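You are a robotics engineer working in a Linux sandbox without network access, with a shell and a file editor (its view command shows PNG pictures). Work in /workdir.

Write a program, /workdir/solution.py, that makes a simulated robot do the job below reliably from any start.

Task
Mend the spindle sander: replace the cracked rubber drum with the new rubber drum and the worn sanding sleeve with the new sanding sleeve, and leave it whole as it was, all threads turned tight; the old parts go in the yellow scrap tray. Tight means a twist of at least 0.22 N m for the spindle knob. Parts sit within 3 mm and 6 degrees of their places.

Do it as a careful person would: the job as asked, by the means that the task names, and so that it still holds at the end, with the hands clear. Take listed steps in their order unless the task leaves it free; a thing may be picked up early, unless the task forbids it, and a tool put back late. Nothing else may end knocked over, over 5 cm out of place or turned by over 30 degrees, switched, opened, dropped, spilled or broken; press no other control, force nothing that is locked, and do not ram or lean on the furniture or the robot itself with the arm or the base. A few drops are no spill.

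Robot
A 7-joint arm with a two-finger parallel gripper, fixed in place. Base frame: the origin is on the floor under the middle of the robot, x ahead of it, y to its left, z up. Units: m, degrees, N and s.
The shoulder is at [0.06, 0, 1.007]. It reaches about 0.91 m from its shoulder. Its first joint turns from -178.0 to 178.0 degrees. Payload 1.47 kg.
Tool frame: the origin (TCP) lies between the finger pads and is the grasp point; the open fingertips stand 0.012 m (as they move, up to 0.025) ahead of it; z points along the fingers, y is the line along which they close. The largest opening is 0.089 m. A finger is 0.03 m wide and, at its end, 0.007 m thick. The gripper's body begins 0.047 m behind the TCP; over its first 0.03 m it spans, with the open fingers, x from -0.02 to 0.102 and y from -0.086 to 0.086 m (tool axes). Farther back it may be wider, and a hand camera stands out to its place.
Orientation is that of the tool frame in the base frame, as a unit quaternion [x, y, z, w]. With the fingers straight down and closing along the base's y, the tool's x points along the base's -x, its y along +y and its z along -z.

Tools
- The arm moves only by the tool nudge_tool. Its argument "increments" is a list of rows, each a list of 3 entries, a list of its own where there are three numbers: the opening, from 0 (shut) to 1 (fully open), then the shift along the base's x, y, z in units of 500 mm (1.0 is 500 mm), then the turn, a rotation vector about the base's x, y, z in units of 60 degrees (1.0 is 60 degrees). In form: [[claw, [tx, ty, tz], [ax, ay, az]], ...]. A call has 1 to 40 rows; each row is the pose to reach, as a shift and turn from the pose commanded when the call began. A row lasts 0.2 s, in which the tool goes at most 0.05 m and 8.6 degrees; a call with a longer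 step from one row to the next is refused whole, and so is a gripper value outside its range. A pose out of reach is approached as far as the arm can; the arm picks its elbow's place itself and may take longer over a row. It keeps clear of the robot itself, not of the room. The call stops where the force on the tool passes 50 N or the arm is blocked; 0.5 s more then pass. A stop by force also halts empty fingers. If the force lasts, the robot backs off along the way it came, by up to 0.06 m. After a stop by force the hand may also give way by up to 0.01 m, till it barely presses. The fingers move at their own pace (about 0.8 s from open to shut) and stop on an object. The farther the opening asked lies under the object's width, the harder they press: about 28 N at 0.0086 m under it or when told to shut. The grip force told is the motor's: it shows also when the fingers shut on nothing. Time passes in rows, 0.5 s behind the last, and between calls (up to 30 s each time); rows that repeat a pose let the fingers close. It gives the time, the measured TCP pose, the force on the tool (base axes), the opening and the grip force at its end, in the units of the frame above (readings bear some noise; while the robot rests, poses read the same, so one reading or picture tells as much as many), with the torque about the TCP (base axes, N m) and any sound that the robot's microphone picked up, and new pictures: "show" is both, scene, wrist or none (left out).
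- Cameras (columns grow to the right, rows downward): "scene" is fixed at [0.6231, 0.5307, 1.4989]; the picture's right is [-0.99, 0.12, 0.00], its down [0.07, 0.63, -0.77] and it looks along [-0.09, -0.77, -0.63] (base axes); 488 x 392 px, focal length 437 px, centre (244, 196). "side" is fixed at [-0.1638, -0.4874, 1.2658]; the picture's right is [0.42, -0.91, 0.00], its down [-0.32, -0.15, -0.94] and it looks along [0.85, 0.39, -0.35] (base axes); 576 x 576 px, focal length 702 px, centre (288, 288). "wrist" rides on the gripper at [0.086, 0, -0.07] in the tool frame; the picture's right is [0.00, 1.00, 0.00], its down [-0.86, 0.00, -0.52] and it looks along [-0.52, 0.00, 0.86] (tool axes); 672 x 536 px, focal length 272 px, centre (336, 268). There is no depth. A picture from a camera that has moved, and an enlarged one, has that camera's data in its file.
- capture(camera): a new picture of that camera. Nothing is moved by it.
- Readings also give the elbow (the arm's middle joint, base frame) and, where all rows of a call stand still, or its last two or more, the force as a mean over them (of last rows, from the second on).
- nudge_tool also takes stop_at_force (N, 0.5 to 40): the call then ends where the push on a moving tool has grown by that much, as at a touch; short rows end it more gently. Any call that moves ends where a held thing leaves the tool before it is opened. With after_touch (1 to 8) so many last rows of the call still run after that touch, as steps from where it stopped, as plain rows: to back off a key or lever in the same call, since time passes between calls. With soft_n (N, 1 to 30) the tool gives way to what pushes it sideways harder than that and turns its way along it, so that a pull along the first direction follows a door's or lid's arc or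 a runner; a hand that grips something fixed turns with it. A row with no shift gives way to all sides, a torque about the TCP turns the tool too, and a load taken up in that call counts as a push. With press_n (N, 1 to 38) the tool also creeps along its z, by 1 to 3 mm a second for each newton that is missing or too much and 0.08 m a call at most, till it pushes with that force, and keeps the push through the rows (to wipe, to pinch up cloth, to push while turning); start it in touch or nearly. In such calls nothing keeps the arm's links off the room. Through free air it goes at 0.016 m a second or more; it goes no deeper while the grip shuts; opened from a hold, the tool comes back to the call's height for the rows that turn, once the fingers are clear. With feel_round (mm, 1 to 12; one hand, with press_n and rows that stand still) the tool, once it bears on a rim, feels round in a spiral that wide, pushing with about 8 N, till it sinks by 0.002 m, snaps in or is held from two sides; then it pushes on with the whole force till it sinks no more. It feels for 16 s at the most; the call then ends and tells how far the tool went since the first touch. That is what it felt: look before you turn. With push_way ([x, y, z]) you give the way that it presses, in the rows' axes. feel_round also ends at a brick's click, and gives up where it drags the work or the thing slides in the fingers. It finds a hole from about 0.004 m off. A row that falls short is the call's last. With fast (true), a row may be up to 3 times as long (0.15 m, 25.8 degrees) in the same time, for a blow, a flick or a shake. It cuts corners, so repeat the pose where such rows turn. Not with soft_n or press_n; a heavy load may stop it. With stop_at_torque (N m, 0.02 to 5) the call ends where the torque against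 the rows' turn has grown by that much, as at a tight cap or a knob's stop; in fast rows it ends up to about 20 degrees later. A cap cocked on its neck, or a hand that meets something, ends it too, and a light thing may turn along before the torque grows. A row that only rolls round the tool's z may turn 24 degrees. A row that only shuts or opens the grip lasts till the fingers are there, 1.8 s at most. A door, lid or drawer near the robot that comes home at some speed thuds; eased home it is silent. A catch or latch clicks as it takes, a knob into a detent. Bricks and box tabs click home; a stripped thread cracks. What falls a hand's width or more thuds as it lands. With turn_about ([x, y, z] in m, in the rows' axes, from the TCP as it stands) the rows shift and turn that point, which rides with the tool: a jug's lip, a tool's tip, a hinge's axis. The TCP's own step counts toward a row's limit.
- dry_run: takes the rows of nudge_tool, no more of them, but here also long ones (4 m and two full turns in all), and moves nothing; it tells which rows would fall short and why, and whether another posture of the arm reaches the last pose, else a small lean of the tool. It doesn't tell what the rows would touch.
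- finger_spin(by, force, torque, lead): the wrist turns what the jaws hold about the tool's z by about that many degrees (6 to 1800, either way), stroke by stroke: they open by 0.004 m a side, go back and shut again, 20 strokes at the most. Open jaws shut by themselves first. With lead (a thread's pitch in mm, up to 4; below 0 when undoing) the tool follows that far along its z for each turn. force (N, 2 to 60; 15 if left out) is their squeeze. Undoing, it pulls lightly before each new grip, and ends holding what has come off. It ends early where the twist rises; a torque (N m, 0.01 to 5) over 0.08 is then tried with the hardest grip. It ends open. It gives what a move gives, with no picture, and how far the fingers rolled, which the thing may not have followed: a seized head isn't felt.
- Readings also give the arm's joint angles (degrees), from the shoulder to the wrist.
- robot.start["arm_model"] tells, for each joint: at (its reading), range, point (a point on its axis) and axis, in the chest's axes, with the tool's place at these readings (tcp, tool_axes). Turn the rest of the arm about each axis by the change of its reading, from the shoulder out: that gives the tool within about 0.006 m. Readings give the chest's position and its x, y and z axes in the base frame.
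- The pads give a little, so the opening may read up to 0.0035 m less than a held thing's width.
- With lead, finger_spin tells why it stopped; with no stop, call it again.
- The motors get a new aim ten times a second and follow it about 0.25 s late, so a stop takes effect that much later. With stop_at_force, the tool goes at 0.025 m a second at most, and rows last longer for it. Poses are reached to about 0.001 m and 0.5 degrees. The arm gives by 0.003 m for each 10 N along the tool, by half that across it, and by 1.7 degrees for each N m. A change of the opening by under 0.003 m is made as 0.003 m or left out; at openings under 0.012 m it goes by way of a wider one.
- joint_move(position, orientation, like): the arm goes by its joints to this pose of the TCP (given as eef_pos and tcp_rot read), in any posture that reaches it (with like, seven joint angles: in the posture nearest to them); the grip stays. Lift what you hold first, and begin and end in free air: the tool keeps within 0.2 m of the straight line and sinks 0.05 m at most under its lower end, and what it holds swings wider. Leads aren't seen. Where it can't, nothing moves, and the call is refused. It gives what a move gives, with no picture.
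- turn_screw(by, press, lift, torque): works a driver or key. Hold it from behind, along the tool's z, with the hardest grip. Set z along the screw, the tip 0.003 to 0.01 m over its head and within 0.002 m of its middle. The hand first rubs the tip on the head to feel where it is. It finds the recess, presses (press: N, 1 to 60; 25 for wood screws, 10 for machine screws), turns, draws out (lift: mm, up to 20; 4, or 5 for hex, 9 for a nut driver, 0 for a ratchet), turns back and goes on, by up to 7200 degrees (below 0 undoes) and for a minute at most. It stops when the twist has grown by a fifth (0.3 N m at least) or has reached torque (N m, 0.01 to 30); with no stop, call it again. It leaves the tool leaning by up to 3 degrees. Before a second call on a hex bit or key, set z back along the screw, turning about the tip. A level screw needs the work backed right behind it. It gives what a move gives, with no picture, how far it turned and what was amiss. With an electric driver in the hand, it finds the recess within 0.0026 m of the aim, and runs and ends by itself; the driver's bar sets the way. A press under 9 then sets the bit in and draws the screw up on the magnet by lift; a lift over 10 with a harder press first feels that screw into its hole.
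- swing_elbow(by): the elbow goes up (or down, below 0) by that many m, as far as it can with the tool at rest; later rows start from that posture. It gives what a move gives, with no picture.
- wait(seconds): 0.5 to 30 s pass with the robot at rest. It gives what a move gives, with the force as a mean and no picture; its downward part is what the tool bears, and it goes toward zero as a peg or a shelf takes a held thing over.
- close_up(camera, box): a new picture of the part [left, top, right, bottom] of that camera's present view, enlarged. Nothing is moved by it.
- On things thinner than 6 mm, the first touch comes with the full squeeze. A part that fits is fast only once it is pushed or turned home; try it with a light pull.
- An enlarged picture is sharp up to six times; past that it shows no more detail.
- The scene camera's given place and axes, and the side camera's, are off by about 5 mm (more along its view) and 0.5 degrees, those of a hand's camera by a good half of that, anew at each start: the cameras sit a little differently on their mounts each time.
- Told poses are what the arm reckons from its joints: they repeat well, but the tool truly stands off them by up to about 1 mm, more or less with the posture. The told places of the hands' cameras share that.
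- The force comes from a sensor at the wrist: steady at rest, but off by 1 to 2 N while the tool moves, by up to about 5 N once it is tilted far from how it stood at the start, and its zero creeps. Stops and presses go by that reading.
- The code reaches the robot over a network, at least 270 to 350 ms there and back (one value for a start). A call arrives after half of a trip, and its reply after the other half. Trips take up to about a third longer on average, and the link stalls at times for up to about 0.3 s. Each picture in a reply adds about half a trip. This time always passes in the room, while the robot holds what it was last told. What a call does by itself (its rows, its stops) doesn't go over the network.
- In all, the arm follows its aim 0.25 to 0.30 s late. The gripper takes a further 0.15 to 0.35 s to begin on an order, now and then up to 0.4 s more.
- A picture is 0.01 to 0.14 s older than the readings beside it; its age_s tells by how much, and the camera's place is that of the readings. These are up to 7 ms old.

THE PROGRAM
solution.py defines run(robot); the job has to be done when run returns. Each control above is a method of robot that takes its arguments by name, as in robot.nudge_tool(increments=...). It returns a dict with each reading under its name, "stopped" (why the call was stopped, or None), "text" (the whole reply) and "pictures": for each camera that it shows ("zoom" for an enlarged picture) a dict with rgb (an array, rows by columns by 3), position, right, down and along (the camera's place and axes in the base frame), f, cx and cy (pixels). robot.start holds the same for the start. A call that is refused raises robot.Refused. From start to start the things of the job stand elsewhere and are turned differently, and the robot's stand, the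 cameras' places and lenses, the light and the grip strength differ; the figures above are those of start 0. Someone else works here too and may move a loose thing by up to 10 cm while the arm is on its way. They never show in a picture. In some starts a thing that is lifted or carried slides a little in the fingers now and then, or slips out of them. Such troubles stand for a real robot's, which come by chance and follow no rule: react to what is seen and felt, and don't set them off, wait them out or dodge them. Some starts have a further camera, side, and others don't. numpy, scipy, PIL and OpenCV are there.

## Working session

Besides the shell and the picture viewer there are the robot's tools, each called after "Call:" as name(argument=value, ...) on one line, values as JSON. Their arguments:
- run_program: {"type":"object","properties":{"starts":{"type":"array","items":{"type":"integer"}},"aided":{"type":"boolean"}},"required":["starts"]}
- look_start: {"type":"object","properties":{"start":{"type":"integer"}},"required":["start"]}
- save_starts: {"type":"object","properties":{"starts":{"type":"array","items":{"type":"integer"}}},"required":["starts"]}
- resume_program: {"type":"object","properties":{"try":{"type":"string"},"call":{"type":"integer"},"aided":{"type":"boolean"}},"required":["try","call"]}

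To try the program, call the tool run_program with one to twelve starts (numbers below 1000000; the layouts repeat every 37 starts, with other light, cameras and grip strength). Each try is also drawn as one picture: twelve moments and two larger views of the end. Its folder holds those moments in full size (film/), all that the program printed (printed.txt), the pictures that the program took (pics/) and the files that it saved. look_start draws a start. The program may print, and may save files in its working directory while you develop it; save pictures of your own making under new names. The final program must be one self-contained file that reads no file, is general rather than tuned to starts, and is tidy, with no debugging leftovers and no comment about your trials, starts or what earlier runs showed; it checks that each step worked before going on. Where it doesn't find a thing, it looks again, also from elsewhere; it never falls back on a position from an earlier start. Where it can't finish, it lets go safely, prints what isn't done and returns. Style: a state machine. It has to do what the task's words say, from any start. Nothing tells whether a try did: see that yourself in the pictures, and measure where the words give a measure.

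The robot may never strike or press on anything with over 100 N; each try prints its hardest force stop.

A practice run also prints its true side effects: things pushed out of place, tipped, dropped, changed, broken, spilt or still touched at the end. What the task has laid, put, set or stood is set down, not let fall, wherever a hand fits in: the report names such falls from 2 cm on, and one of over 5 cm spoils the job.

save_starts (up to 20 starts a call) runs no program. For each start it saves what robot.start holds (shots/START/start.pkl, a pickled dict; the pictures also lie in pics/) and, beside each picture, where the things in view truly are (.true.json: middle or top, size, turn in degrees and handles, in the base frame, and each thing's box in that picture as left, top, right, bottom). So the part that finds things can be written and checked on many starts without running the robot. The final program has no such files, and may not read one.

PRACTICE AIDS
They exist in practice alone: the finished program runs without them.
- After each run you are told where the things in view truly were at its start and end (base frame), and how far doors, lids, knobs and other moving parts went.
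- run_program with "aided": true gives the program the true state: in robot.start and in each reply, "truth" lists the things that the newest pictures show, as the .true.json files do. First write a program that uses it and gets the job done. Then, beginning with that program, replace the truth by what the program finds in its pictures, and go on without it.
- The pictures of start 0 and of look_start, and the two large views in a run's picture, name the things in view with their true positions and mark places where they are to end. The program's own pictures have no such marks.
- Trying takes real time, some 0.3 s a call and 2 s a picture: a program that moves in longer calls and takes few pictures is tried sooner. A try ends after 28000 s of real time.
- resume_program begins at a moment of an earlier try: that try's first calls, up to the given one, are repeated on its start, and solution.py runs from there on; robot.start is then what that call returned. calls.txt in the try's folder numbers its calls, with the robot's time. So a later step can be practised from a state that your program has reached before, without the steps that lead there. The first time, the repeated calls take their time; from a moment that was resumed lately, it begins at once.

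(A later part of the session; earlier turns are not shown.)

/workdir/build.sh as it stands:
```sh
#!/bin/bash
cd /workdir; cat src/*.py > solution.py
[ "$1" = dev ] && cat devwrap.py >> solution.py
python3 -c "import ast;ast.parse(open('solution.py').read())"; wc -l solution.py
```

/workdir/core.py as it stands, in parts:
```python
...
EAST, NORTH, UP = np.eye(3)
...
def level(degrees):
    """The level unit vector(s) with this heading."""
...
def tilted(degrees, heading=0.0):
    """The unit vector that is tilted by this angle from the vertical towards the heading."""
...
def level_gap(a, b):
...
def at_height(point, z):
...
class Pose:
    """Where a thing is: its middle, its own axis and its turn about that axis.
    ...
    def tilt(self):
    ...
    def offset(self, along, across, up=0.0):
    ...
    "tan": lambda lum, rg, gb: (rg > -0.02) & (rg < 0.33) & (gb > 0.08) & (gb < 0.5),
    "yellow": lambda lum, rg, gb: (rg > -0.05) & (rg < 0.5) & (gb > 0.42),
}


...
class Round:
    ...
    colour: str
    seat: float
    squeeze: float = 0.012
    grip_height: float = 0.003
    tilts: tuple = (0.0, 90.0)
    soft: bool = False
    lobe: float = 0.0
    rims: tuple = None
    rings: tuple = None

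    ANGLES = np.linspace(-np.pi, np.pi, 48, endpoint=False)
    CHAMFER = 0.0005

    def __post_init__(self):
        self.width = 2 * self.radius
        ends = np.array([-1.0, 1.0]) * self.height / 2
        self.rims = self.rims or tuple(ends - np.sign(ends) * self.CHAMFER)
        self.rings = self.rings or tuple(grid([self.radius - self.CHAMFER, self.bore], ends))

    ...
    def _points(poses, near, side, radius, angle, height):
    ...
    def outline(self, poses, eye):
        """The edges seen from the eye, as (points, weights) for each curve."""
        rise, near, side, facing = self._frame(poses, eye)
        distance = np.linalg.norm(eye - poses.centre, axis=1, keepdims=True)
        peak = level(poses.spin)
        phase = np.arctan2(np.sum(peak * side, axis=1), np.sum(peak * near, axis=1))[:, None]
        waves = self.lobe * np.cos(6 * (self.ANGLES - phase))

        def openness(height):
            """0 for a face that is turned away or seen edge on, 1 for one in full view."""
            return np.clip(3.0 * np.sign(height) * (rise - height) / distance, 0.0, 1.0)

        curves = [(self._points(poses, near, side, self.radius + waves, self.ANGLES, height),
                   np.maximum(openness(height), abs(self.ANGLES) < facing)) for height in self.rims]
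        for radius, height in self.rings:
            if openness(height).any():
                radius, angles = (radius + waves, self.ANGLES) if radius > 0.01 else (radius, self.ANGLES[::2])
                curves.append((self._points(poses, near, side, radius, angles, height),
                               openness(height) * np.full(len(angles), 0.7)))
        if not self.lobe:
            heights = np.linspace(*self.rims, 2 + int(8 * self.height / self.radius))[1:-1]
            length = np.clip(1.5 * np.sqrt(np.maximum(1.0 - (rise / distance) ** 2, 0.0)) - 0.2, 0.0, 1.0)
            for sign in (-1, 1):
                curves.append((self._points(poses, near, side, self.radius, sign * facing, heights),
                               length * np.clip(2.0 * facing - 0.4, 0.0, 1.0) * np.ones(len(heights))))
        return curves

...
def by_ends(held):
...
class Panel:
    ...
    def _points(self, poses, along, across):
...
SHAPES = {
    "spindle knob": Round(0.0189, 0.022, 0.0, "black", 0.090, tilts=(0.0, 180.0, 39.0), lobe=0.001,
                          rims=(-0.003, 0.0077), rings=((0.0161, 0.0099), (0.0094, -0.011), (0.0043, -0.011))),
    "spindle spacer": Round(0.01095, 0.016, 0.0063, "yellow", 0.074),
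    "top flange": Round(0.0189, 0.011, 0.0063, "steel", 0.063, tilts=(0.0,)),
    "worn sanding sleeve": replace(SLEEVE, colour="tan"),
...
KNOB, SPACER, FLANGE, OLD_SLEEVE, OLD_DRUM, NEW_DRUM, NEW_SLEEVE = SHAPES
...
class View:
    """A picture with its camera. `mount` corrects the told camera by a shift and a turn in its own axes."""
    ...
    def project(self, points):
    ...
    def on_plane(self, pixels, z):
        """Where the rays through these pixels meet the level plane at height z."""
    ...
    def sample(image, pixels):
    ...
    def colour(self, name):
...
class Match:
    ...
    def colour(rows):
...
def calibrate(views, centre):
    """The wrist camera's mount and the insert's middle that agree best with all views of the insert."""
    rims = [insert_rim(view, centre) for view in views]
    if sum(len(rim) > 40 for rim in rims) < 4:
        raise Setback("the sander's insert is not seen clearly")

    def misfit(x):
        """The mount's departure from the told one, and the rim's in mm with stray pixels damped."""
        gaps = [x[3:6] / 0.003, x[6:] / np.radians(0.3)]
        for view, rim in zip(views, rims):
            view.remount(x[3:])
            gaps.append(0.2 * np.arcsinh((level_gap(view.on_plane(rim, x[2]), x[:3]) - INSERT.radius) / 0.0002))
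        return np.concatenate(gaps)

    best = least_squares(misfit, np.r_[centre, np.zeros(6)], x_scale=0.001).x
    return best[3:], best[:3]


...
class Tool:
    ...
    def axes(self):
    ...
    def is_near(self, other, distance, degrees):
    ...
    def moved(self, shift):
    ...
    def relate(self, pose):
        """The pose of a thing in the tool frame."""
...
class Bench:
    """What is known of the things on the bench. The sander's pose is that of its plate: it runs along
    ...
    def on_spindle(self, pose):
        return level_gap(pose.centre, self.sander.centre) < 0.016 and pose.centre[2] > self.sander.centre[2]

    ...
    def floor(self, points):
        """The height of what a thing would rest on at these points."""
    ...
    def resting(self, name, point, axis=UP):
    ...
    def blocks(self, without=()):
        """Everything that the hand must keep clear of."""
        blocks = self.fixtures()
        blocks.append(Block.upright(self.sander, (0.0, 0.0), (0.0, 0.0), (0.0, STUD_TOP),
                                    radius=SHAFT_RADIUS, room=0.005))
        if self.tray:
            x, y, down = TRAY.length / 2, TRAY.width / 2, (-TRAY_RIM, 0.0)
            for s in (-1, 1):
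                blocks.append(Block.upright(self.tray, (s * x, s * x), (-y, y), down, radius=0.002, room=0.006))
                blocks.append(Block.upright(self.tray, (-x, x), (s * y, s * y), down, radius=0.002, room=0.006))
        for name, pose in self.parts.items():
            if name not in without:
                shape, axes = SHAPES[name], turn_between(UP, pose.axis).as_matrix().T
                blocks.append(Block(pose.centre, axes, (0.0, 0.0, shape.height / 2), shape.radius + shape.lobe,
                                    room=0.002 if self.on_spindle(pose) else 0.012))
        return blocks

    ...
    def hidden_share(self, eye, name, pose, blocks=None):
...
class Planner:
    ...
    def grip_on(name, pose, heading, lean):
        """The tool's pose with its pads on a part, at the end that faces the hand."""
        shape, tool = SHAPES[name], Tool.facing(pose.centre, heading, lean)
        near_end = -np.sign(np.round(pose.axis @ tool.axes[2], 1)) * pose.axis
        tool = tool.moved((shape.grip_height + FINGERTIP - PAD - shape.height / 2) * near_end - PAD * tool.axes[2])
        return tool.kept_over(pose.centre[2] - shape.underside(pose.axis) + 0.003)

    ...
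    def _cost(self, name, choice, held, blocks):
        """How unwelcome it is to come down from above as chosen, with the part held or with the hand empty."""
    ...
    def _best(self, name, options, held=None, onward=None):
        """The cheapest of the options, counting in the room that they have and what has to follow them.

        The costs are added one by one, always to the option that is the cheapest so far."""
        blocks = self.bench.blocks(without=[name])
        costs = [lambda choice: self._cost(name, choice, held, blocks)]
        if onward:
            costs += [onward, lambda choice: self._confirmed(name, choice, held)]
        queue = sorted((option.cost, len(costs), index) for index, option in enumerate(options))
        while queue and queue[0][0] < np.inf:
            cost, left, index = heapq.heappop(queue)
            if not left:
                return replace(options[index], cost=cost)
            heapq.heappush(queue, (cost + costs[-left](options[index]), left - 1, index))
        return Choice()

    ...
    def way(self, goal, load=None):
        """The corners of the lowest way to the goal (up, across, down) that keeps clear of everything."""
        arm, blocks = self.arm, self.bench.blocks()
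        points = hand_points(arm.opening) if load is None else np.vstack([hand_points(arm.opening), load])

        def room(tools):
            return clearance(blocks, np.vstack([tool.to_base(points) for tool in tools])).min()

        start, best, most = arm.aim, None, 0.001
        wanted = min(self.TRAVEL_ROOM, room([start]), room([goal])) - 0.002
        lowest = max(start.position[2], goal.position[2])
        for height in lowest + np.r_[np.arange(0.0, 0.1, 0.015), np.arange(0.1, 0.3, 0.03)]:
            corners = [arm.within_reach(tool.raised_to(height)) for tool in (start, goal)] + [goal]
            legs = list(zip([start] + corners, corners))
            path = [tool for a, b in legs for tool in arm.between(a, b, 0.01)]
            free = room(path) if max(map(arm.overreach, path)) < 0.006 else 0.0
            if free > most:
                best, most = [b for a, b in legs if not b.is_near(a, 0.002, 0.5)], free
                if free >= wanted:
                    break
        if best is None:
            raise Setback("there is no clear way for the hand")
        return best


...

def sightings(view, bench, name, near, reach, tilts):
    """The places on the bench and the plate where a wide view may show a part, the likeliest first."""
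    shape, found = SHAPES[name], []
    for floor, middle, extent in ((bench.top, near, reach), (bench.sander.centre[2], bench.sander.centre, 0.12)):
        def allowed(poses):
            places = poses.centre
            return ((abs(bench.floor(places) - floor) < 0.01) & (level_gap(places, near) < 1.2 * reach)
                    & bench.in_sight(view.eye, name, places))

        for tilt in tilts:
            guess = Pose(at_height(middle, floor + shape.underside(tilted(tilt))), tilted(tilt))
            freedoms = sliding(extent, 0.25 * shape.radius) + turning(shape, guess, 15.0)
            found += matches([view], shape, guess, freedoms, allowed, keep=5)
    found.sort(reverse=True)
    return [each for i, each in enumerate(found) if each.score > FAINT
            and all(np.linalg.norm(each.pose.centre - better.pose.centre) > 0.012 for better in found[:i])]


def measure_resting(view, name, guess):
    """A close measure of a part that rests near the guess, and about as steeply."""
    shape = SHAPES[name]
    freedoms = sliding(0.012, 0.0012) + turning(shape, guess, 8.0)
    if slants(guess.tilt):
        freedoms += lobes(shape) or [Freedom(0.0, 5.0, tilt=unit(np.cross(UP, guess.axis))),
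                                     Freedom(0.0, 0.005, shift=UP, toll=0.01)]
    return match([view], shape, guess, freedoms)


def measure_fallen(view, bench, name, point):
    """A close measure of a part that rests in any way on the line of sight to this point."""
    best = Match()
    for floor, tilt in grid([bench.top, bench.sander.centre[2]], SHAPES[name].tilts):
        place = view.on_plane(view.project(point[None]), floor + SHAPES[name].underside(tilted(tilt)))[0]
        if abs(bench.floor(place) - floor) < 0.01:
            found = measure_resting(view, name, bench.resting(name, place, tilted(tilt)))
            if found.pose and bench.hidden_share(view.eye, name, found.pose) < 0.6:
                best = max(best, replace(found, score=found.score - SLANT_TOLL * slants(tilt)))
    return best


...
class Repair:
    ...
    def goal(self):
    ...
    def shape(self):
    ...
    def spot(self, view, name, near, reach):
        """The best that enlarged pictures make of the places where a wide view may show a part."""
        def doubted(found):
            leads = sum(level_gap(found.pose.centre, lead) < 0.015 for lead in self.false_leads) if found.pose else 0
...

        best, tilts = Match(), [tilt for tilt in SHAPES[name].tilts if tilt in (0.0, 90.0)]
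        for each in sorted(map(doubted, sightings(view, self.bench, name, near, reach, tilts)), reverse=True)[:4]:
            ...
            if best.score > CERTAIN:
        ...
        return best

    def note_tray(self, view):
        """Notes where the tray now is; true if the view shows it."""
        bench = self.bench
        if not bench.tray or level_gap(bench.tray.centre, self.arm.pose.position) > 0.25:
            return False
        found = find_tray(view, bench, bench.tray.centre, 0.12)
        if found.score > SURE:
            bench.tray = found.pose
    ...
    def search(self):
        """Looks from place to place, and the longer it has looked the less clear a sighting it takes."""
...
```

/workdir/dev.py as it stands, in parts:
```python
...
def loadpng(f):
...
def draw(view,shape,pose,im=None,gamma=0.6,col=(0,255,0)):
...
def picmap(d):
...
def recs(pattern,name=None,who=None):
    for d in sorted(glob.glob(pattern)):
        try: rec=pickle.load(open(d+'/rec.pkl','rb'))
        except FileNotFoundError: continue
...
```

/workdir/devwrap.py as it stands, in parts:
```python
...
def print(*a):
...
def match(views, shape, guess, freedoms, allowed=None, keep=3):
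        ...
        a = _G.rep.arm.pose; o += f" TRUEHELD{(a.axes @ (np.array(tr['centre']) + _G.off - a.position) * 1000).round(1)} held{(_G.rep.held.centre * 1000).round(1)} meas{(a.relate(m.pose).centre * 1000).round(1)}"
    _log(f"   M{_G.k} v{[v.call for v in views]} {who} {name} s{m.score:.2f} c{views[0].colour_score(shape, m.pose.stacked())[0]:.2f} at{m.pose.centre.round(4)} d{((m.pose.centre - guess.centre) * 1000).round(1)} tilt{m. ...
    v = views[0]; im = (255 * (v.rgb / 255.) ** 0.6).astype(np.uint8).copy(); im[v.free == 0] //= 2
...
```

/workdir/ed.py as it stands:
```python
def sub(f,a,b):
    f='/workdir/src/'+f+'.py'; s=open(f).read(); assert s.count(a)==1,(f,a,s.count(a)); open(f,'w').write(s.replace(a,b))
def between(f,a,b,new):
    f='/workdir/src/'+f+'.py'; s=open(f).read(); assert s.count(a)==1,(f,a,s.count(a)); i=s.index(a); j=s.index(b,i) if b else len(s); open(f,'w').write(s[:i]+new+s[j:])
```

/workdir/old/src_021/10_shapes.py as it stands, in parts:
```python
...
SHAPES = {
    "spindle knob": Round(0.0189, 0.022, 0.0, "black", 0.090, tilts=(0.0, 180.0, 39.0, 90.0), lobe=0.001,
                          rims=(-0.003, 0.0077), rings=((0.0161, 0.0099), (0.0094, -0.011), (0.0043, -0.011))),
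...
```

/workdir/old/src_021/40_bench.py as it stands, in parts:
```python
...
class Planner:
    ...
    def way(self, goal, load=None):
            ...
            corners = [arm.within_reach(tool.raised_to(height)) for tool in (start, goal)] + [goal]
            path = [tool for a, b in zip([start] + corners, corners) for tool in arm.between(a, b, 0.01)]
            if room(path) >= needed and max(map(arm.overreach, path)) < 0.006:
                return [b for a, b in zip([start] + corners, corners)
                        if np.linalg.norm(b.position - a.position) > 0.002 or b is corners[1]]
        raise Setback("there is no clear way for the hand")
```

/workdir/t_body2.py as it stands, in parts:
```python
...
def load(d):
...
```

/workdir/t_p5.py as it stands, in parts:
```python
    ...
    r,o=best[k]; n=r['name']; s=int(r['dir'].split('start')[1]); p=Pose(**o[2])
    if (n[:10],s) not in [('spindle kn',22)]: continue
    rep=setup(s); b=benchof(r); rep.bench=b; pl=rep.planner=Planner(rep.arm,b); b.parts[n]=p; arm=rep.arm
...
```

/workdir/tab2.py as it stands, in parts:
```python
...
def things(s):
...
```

View /workdir/v/a.jpg

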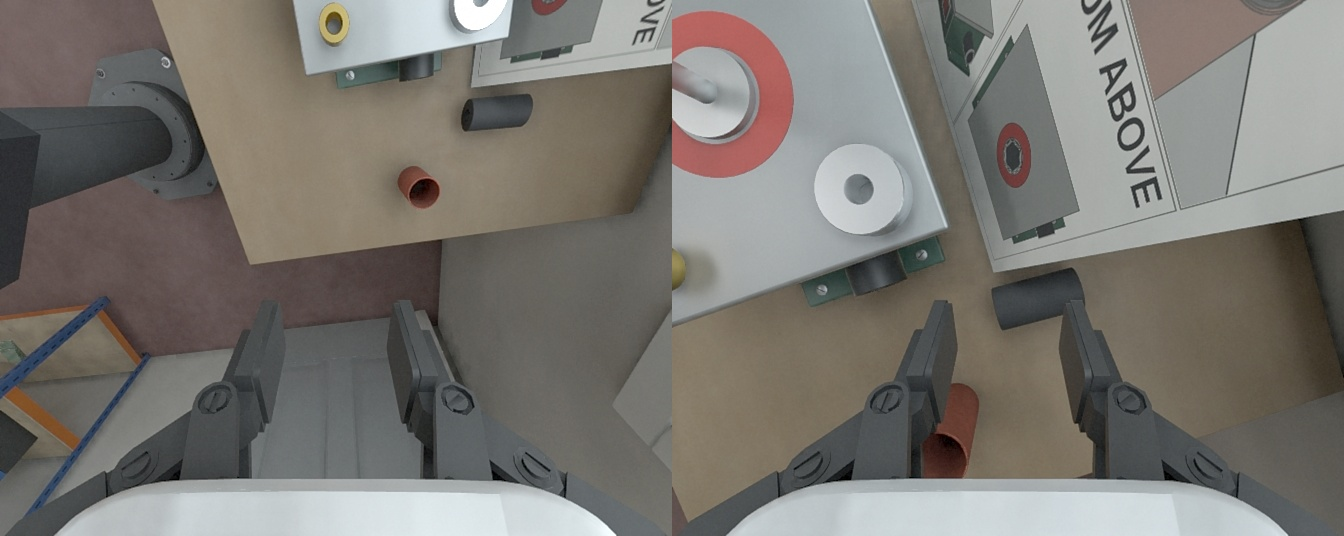

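```bash
cd /workdir && python3 - <<'E'
from ed import *
sub('10_shapes',"tilts=(0.0, 180.0, 39.0)","tilts=(0.0, 180.0, 39.0, 90.0)")
sub('40_bench',"near_end = -np.sign(np.round(pose.axis @ tool.axes[2], 1)) * pose.axis\n","near_end = -np.sign(np.round(pose.axis @ tool.axes[2], 1)) * pose.axis * (not by_ends(tool.relate(pose)))\n")
sub('40_bench','''shape.radius + shape.lobe,
                                    room=0.002 if self.on_spindle(pose) else 0.012))''','''shape.radius + shape.lobe))''')
sub('40_bench','''        blocks = self.bench.blocks(without=[name])
        costs = [lambda choice: self._cost(name, choice, held, blocks)]
''','''        bench = self.bench
        stack = [other for other, pose in bench.parts.items() if bench.on_spindle(pose)]
        blocks = {False: bench.blocks(without=[name]), True: bench.blocks(without=[name] + stack)}
        costs = [lambda choice: self._cost(name, choice, held, blocks[bench.on_spindle(choice.pose)])]
''')
sub('40_bench',"return level_gap(pose.centre, self.sander.centre) < 0.016 and pose.centre[2] > self.sander.centre[2]","return bool(level_gap(pose.centre, self.sander.centre) < 0.016 and pose.centre[2] > self.sander.centre[2])")
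sub('40_bench','''        start, best, most = arm.aim, None, 0.001
''','''        start, best, most = arm.aim, None, 0.001
        if room([start]) < 0.004:
            steps = [UP] + list(level(np.arange(0.0, 360.0, 45.0)))
            start = max((start.moved(0.012 * step) for step in steps), key=lambda tool: room([tool]))
''')
sub('40_bench','''            legs = list(zip([start] + corners, corners))
            path = [tool for a, b in legs for tool in arm.between(a, b, 0.01)]
            free = room(path) if max(map(arm.overreach, path)) < 0.006 else 0.0
            if free > most:
                best, most = [b for a, b in legs if not b.is_near(a, 0.002, 0.5)], free
''','''            path = [tool for a, b in zip([start] + corners, corners) for tool in arm.between(a, b, 0.01)]
            free = room(path) if max(map(arm.overreach, path)) < 0.006 else 0.0
            if free > most:
                best, most = [start] + corners, free
''')
sub('40_bench','''        return best
''','''        return [b for a, b in zip([arm.aim] + best, best) if not b.is_near(a, 0.002, 0.5)]
''')
sub('40_bench','''(up, across, down) that keeps clear of everything."""''','''(up, across, down) that keeps clear of everything.

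        A hand that begins close to something first takes a step away from it."""''')
E
export OMP_NUM_THREADS=1; python3 t_plan2.py 2>&1 | cut -c1-160 | grep -E "FAIL"; python3 t_plan.py 2>&1 | cut -c1-200 | awk '/\|/ || /FAIL/'
```

```text
cracked ru 16 t90 (-0.13,0.07,-0.07) ax44 d0.58  FAIL there is no room to grip UNDONE
cracked ru 22 t74 (-0.12,0.09,-0.06) ax-21 d0.62  FAIL there is no room to grip UNDONE
new rubber 19 t90 (0.14,0.29,-0.07) ax2 d0.92  FAIL there is no room to grip UNDONE
new sandin 21 t90 (0.11,0.08,-0.07) ax122 d0.57  FAIL there is no room to grip UNDONE
new sandin 24 t90 (0.12,0.06,-0.07) ax-13 d0.60  FAIL there is no room to grip UNDONE
spindle kn 16 t180 (0.10,0.08,-0.07) ax48 d0.57  FAIL there is no room to grip UNDONE
spindle kn 26 t39 (-0.12,-0.02,-0.07) ax137 d0.54  FAIL there is no room to grip UNDONE
spindle sp 19 t90 (-0.04,-0.01,0.01) ax42 d0.65  FAIL there is no clear way for the hand UNDONE
worn sandi 19 t90 (-0.21,0.01,-0.06) ax75 d0.74 TRAY FAIL there is no room to grip UNDONE
worn sandi 21 t90 (-0.20,0.02,-0.06) ax24 d0.57 TRAY FAIL there is no room to grip UNDONE
 1 (0.06,-0.05) (-0.06,-0.05) (0.06,0.05) | new sand r120 l-24>l-24 t0 c2.67,2.00 1.3s (0.18,0.06) 4.0s
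11 (0.06,-0.05) (-0.06,-0.05) (0.06,0.05) | cracked  r-90 l12>l12 t0 c0.40,0.04 0.8s 3.3s
20 (0.06,-0.05) (-0.06,-0.05) (0.06,0.05) | new sand r-30 l36>l36 t0 c2.52,2.00 0.9s (0.18,0.06) 4.1s
27 (0.06,-0.05) (-0.06,-0.05) (0.06,0.05) | new rubb r-60 l12>l12 t0 c2.55,2.00 2.8s (0.18,0.06) | new rubb r-60 l0>l0 t0 c0.01,0.01 0.1s o0.005 5.8s
28 (0.06,-0.05) (-0.06,-0.05) (0.06,0.05) | new rubb r120 l-24>l-24 t0 c2.50,2.00 1.5s (0.18,0.06) 4.2s
32 (0.06,-0.05) (-0.06,-0.05) (0.06,0.05) | new sand r-15 l20>l20 t0 c2.44,2.00 1.4s (0.18,0.06) 4.4s
34 (-0.06,-0.05) (0.06,0.05) (-0.06,0.05) | worn san r-60 l12>l12 t0 c0.38,0.02 0.5s | cracked  r-15 l28>l28 t0 c0.45,0.01 1.4s 4.2s
35 (0.06,-0.05) (-0.06,-0.05) (0.06,0.05) | cracked  r-90 l12>l12 t0 c0.41,0.05 1.0s 3.8s
```

```bash
cd /workdir && cat > t_knob90.py <<'E'
from ddata import *
import sys
def state(d,call):
    fs=sorted((int(re.search(r'state_(\d+)',f).group(1)),f) for f in glob.glob(d+'/state_*.pkl'))
    return pickle.load(open([x for x in fs if x[0]<=call][-1][1],'rb'))
def bench_of(st):
    b=st['bench']; B=Bench(Pose(**b['sander'])); B.leaflet=b['leaflet'] and Pose(**b['leaflet']); B.tray=b['tray'] and Pose(**b['tray']); B.parts={k:Pose(**v) for k,v in b['parts'].items()}; return B
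if __name__=='__main__':
  ims=[]
  for d,calls,c in (('runs/022_start107',(52,59,64,70,77),[0.559,-0.369,0.759]),('runs/022_start108',(110,116,123),[0.245,0.466,0.759])):
    pm=picmap(d); c=np.array(c)
    for k in calls:
        st=state(d,k); b=bench_of(st); b.parts.pop(KNOB,None); v=View(loadpng(pm[k]),st['mount']); e=c-b.sander.centre
        S=sightings(v,b,KNOB,c,0.2,[0.0,90.0])
        print(d[-3:],k,f'u{e@level(b.sander.spin):.3f} v{e@level(b.sander.spin+90):.3f} hidden{b.hidden_share(v.eye,KNOB,Pose(c,EAST)):.2f}',[(round(m.score,2),int(1000*level_gap(m.pose.centre,c)),round(m.pose.tilt)) for m in S[:5]])
        x,y=v.project(c).astype(int); im=cv2.copyMakeBorder(v.rgb,400,400,400,400,0)[y+340:y+460,x+340:x+460]
        ims.append(cv2.resize((255*(im/255.)**.6).astype(np.uint8),(240,240))[...,::-1] if im.shape==(120,120,3) else np.zeros((240,240,3),np.uint8))
  cv2.imwrite('v/a.jpg',np.vstack([np.hstack(ims[:4]),np.hstack(ims[4:])]))
E
OMP_NUM_THREADS=1 python3 t_knob90.py
```

```text
107 52 u0.027 v0.081 hidden1.00 [(0.53, 22, 90), (0.4, 145, 90), (0.28, 172, 90), (0.27, 174, 90), (0.26, 178, 90)]
107 59 u0.027 v0.081 hidden1.00 [(0.79, 241, 90), (0.66, 132, 90), (0.48, 101, 90), (0.39, 118, 90), (0.25, 28, 90)]
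107 64 u0.027 v0.081 hidden1.00 [(0.79, 232, 90), (0.51, 195, 90), (0.45, 172, 90), (0.4, 79, 90), (0.32, 7, 90)]
107 70 u0.027 v0.081 hidden1.00 [(0.41, 69, 90), (0.4, 28, 90), (0.28, 67, 90), (0.19, 126, 90), (0.17, 35, 0)]
107 77 u0.027 v0.081 hidden0.70 [(0.61, 58, 90), (0.53, 35, 90), (0.51, 36, 90), (0.47, 44, 90), (0.2, 184, 90)]
108 110 u0.104 v-0.071 hidden0.00 [(0.57, 197, 90), (0.47, 145, 90), (0.43, 207, 90), (0.41, 76, 90), (0.21, 6, 0)]
108 116 u0.104 v-0.071 hidden0.00 [(0.46, 224, 90), (0.3, 167, 90), (0.29, 68, 90), (0.28, 37, 90), (0.28, 177, 90)]
108 123 u0.104 v-0.071 hidden0.00 [(0.82, 213, 90), (0.65, 175, 90), (0.55, 200, 90), (0.53, 190, 90), (0.48, 103, 90)]
```

View /workdir/v/a.jpg

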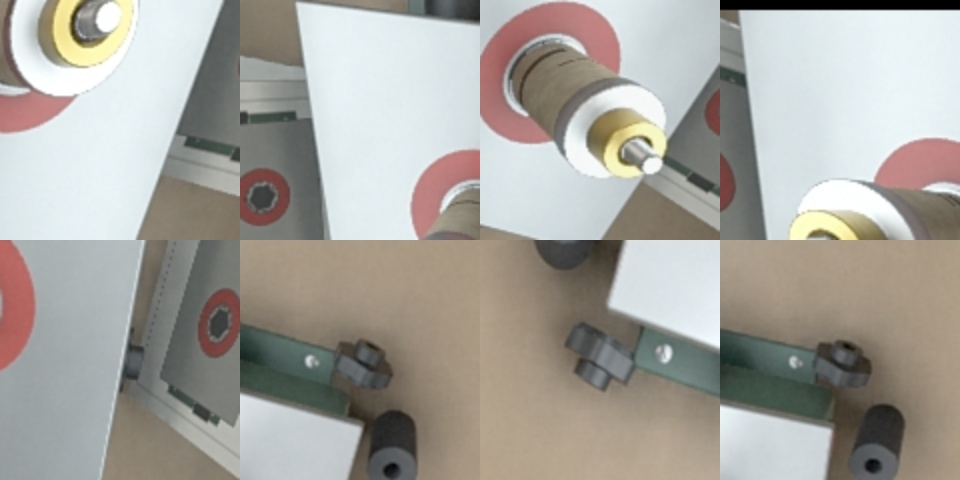

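```bash
cd /workdir && cp -r src old/src_022 && python3 - <<'E'
from ed import *
between('10_shapes','        if not self.lobe:\n            heights','        return curves','''        for radius, *ends in [(self.radius + self.lobe, *self.rims)] + ([self.hub] if self.hub else []):
            heights = np.linspace(*ends, 2 + int((14 if self.lobe else 8) * np.ptp(ends) / self.radius))[1:-1]
            sine = np.sqrt(np.maximum(1.0 - (rise / distance) ** 2, 0.0))
            length = np.clip(6.0 * sine - 4.5, 0.0, 1.5) if self.lobe else np.clip(1.5 * sine - 0.2, 0.0, 1.0)
            for sign in (-1, 1):
                curves.append((self._points(poses, near, side, radius, sign * facing, heights),
                               length * np.clip(2.0 * facing - 0.4, 0.0, 1.0) * np.ones(len(heights))))
''')
sub('10_shapes',"    rings: tuple = None\n","    rings: tuple = None\n    hub: tuple = None\n")
sub('10_shapes',"(0.0094, -0.011), (0.0043, -0.011))),","(0.0094, -0.011), (0.0043, -0.011)),\n                          hub=(0.0094, -0.011, -0.003)),")
sub('50_repair',"best, tilts = Match(), [tilt for tilt in SHAPES[name].tilts if tilt in (0.0, 90.0)]","best, tilts = Match(), [0.0, 90.0] if SHAPES[name].height > 0.7 * SHAPES[name].width else [0.0]")
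E
cat > t_knob90b.py <<'E'
from t_knob90 import *
from multiprocessing import Pool
def one(a):
    d,k,p,c=a; pm=picmap(d); st=state(d,k); b=bench_of(st); b.parts.pop(KNOB,None); v=View(loadpng(pm[k]),st['mount'])
    place=v.on_plane(v.project(p[None]),b.top+.019)[0]
    m=measure_resting(v,KNOB,b.resting(KNOB,place,tilted(90)))
    if not m.pose: return None
    im=draw(v,SHAPES[KNOB],m.pose); cv2.putText(im,f'{m.score:.2f}',(5,40),0,1.4,(255,255,0),3)
    return m.score,int(1000*level_gap(m.pose.centre,c)),round(b.hidden_share(v.eye,KNOB,m.pose),2),d[-3:],k,cv2.resize(im,(268,214))[...,::-1]
A=[]
for d,c in (('runs/022_start107',[0.559,-0.369,0.759]),('runs/022_start108',[0.245,0.466,0.759])):
    seen=set()
    for r in pickle.load(open(d+'/rec.pkl','rb')):
        if r['who']=='measure_resting' and r['name']==KNOB and 110<r['calls'][0]<230 and r['calls'][0] not in seen:
            seen.add(r['calls'][0]); A.append((d,r['calls'][0],r['guess']['centre'],np.array(c)))
with Pool(2) as P: O=sorted([o for o in P.map(one,A) if o],key=lambda o:-o[0])
print(len(A)); print([(round(o[0],2),)+o[1:5] for o in O[:14]]); print([(round(o[0],2),)+o[1:5] for o in O if o[1]<15])
cv2.imwrite('v/a.jpg',np.vstack([np.hstack([o[-1] for o in O[i:i+4]]) for i in (0,4)]))
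E
OMP_NUM_THREADS=1 python3 t_knob90b.py
```

```text
91
[(0.43, 1, np.float64(0.0), '108', 143), (0.32, 352, np.float64(0.0), '107', 116), (0.31, 1, np.float64(0.0), '108', 137), (0.3, 352, np.float64(0.0), '107', 142), (0.29, 0, np.float64(0.0), '108', 226), (0.29, 349, np.float64(0.0), '107', 162), (0.28, 253, np.float64(1.0), '107', 174), (0.27, 4, np.float64(0.0), '108', 120), (0.27, 252, np.float64(1.0), '107', 229), (0.27, 92, np.float64(1.0), '107', 158), (0.26, 36, np.float64(0.9), '107', 153), (0.26, 70, np.float64(0.85), '108', 162), (0.25, 1, np.float64(0.0), '108', 111), (0.25, 69, np.float64(0.9), '108', 112)]
[(0.43, 1, np.float64(0.0), '108', 143), (0.31, 1, np.float64(0.0), '108', 137), (0.29, 0, np.float64(0.0), '108', 226), (0.27, 4, np.float64(0.0), '108', 120), (0.25, 1, np.float64(0.0), '108', 111), (0.24, 1, np.float64(0.0), '108', 124), (0.2, 13, np.float64(0.0), '108', 132)]
```

View /workdir/v/a.jpg

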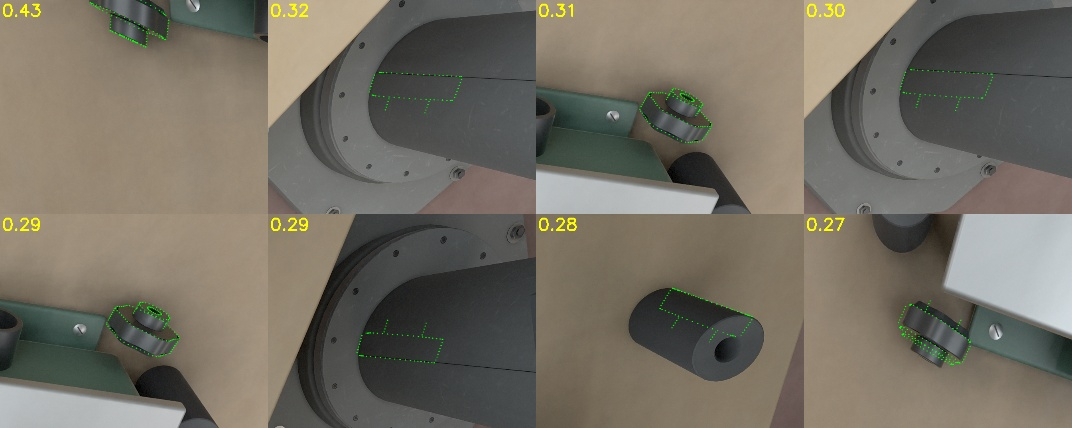

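```bash
cd /workdir && cat > t_benchcol.py <<'E'
from t_knob90 import *
out=[]
for d in sorted(glob.glob('runs/02[012]_*')+glob.glob('runs/016_*')):
    pm=picmap(d); L=[]
    try: rec=pickle.load(open(d+'/rec.pkl','rb'))
    except: continue
    for r in rec:
        if r['who'] in('measure_resting',) and r['truth'] and r['score']>.3 and r['pose']['centre'][2]<.8 and np.linalg.norm(r['pose']['centre']-r['truth']['centre'])<.008 and r['calls'][0] in pm and len(L)<6:
            v=View(loadpng(pm[r['calls'][0]]),r['mount']); px=v.project(at_height(r['pose']['centre'],.74)+.03*level(np.arange(0,360,15.)))[None]
            L.append(v.sample(np.maximum(v.colour('tan'),v.colour('yellow')),px).sum()/max(v.sample(v.free,px).sum(),1))
    if L: out.append((round(min(L),2),d[5:],round(float(np.median(L)),2)))
print(len(out),[(float(a),b,c) for a,b,c in sorted(out)[:12]])
E
OMP_NUM_THREADS=1 python3 t_benchcol.py; python3 - <<'E'
from dev import *
from tab2 import things
R=[]
for s in range(37):
    T=things(s); st=pickle.load(open(f'shots/{s}/start.pkl','rb')); k=T['spindle knob']; sd=Pose(at_height(k['centre'],.824),spin=k['yaw'])
    v=View(st['pictures']['scene']); P=np.array([sd.offset(u,-.15,-.084) for u in np.linspace(-.2,.2,9)]); px=v.project(P)[None]
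    c=np.median(v.sample(v.rgb.astype(np.float32),px)[0],axis=0)+4; R.append([np.log(c[0]/c[1]),np.log(c[1]/c[2]),c.mean()])
R=np.array(R); print(np.percentile(R,[0,10,50,90,100],axis=0).round(2))
E
```

```text
29 [(0.33, '022_start105', 0.71), (0.42, '021_start34', 0.82), (0.46, '021_start4', 0.46), (0.5, '016_start7', 0.8), (0.51, '016_start10', 0.77), (0.54, '016_start11', 0.78), (0.67, '021_start5', 0.85), (0.67, '022_start106', 0.76), (0.7, '022_start110', 0.84), (0.71, '016_start12', 0.9), (0.71, '016_start2', 0.85), (0.71, '016_start6', 0.81)]
[[6.000e-02 1.400e-01 6.133e+01]
 [1.200e-01 2.000e-01 6.553e+01]
 [1.600e-01 2.400e-01 7.113e+01]
 [2.000e-01 2.900e-01 8.283e+01]
 [2.400e-01 3.400e-01 9.223e+01]]
```

```bash
cd /workdir && python3 - <<'E'
from ed import *
sub('10_shapes','''(gb > 0.42),
''','''(gb > 0.42),
    "bench or tray": lambda lum, rg, gb: (rg + gb > 0.14) & (gb > rg - 0.1),
''')
sub('45_find','''def sightings(view''','''def may_rest(view, bench, places, floor):
    """Which places have this floor under them: the plate, or the bench with its top to be seen round them."""
    below = np.column_stack([places[:, :2], np.full(len(places), floor)])
    around = view.project(below[:, None] + 0.033 * level(np.arange(0.0, 360.0, 20.0)))
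    share = view.sample(view.colour("bench or tray"), around).mean(axis=1)
    return (abs(bench.floor(places) - floor) < 0.01) & ((floor > bench.top) | (share > 0.1))


def sightings(view''')
sub('45_find','''            return ((abs(bench.floor(places) - floor) < 0.01) & (level_gap(places, near) < 1.2 * reach)
''','''            return (may_rest(view, bench, places, floor) & (level_gap(places, near) < 1.2 * reach)
''')
sub('45_find',"        if abs(bench.floor(place) - floor) < 0.01:\n","        if may_rest(view, bench, place[None], floor)[0]:\n")
E
export OMP_NUM_THREADS=1; python3 t_drop.py | cut -c1-130 > v/drop3.txt; cat > t_dsum.py <<'E'
import re,sys
bad=0; oth=[]
for l in open(sys.argv[1]):
    m=re.search(r'rank *(-?\d+)/.* w([\d.]+) other([\d.]+) close ([\d.]+) tilt(-?\d+) err\[(.*)\]',l)
    if not m: print('NONE',l.strip()); continue
    e=max(abs(int(x)) for x in m.group(6).split()); oth.append(float(m.group(3)))
    if int(m.group(1)) not in (0,1,2,3) or float(m.group(4))<.4 or e>4: print(l.strip()); bad+=1
print(bad,sum(oth)/len(oth))
E
python3 t_dsum.py v/drop3.txt; python3 t_dsum.py v/drop2.txt | tail -1
```

```text
cracked rubb 16 #155 tt 90 rank 0/15 w0.43 other0.38 close 0.38 tilt90 err[0 0 0] 4+3s
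cracked rubb 22 #160 tt102 rank 5/14 w0.25 other0.40 close 0.40 tilt73 err[ 1 -2 -2] 4+2s
cracked rubb 22 #164 tt102 rank 0/15 w0.44 other0.35 close 0.37 tilt90 err[-1  2 -5] 4+2s
NONE cracked rubb 25 #156 tt 90 rank-1/18 w0.00 other0.67 close 0.00 tilt-1 err 3+0s
cracked rubb 25 #160 tt 90 rank 1/10 w0.28 other0.31 close 0.35 tilt79 err[1 1 6] 2+2s
new rubber d 19 #256 tt 90 rank 4/ 8 w0.19 other0.31 close 0.61 tilt90 err[0 0 1] 2+3s
spindle knob 16 # 52 tt180 rank-1/ 5 w0.00 other0.20 close 0.07 tilt90 err[-27  38  92] 1+3s
spindle knob 26 # 52 tt 39 rank 0/ 3 w0.36 other0.19 close 0.39 tilt39 err[0 0 0] 0+3s
spindle knob 26 # 56 tt 39 rank 0/ 2 w0.37 other0.17 close 0.37 tilt39 err[0 0 0] 0+3s
worn sanding 13 #159 tt141 rank 0/16 w0.42 other0.36 close 0.38 tilt90 err[-11   4 -33] 4+3s
worn sanding 13 #163 tt141 rank 1/ 9 w0.35 other0.39 close 0.32 tilt90 err[ 13  -9 -33] 5+3s
worn sanding 15 #136 tt  0 rank-1/11 w0.00 other0.34 close 0.49 tilt0 err[ 0 -1 -1] 4+4s
NONE worn sanding 19 #168 tt 90 rank-1/11 w0.00 other0.38 close 0.00 tilt-1 err 3+0s
11 0.2817021276595745
10 0.28521276595744677
```

```bash
cd /workdir && sed -i "s/('spindle kn',22)/('spindle sp',19)/" t_p5.py && OMP_NUM_THREADS=1 python3 t_p5.py | sed 's/np.float64//g; s/array//g'
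```

```text
way 0.0399 [((0.1236), (-0.021), -89, 0, ([ 0.591, -0.294,  1.074])), ((0.0042), (-0.01), -57, 12, ([ 0.651, -0.291,  0.888]))]
there is no clear way for the hand
```

```bash
cd /workdir && python3 - <<'E'
from ed import *
sub('40_bench','''        lowest = max(start.position[2], goal.position[2])
        for height in lowest + np.r_[np.arange(0.0, 0.1, 0.015), np.arange(0.1, 0.3, 0.03)]:
''','''        low, high = sorted([start.position[2], goal.position[2]])
        for height in high + np.r_[0.0:0.1:0.015, 0.1:0.3:0.03, -0.02:low - high:-0.02]:
''')
E
OMP_NUM_THREADS=1 python3 t_p5.py | sed 's/np.float64//g; s/array//g' | cut -c1-200; ./build.sh dev
```

```text
way 0.0399 [((0.1236), (-0.021), -89, 0, ([ 0.591, -0.294,  1.074])), ((0.0042), (-0.01), -57, 12, ([ 0.651, -0.291,  0.888]))]
way 0.009899999999999999 [((0.0051), (-0.009), -57, 12, ([ 0.651, -0.291,  0.891])), ((0.0493), (-0.175), -74, 12, ([ 0.525, -0.215,  0.847]))]
 | spindle  r-57 l-12>l-12 t90 c6.11,4.44 0.5s (-0.00,-0.15)
way 0.0399 [((0.0356), (-0.176), -74, 12, ([ 0.525, -0.215,  0.844])), ((0.0343), (-0.155), -74, 24, ([ 0.527, -0.213,  0.845]))]
way 0.009899999999999999 [((0.0483), (-0.155), -74, 24, ([ 0.527, -0.213,  0.848])), ((0.0502), (-0.362), -31, 62, ([ 0.499, -0.224,  0.841]))]
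 | spindle  r-74 l-24>l62 t0 c0.44,0.02 1.1s (-0.00,-0.15)
1914 solution.py
Traceback (most recent call last):
  File "/workdir/t_p5.py", line 14, in <module>
    for i in range(3): print(step(rep,True))
                             ~~~~^^^^^^^^^^
  File "/workdir/t_plan.py", line 28, in step
    n=rep.name; p=b.parts[n]; t=time.time(); c=rep.choose(pl.grip(n,p,rep.goal),'grip'); t1=time.time()-t
                  ~~~~~~~^^^
KeyError: 'spindle knob'
```

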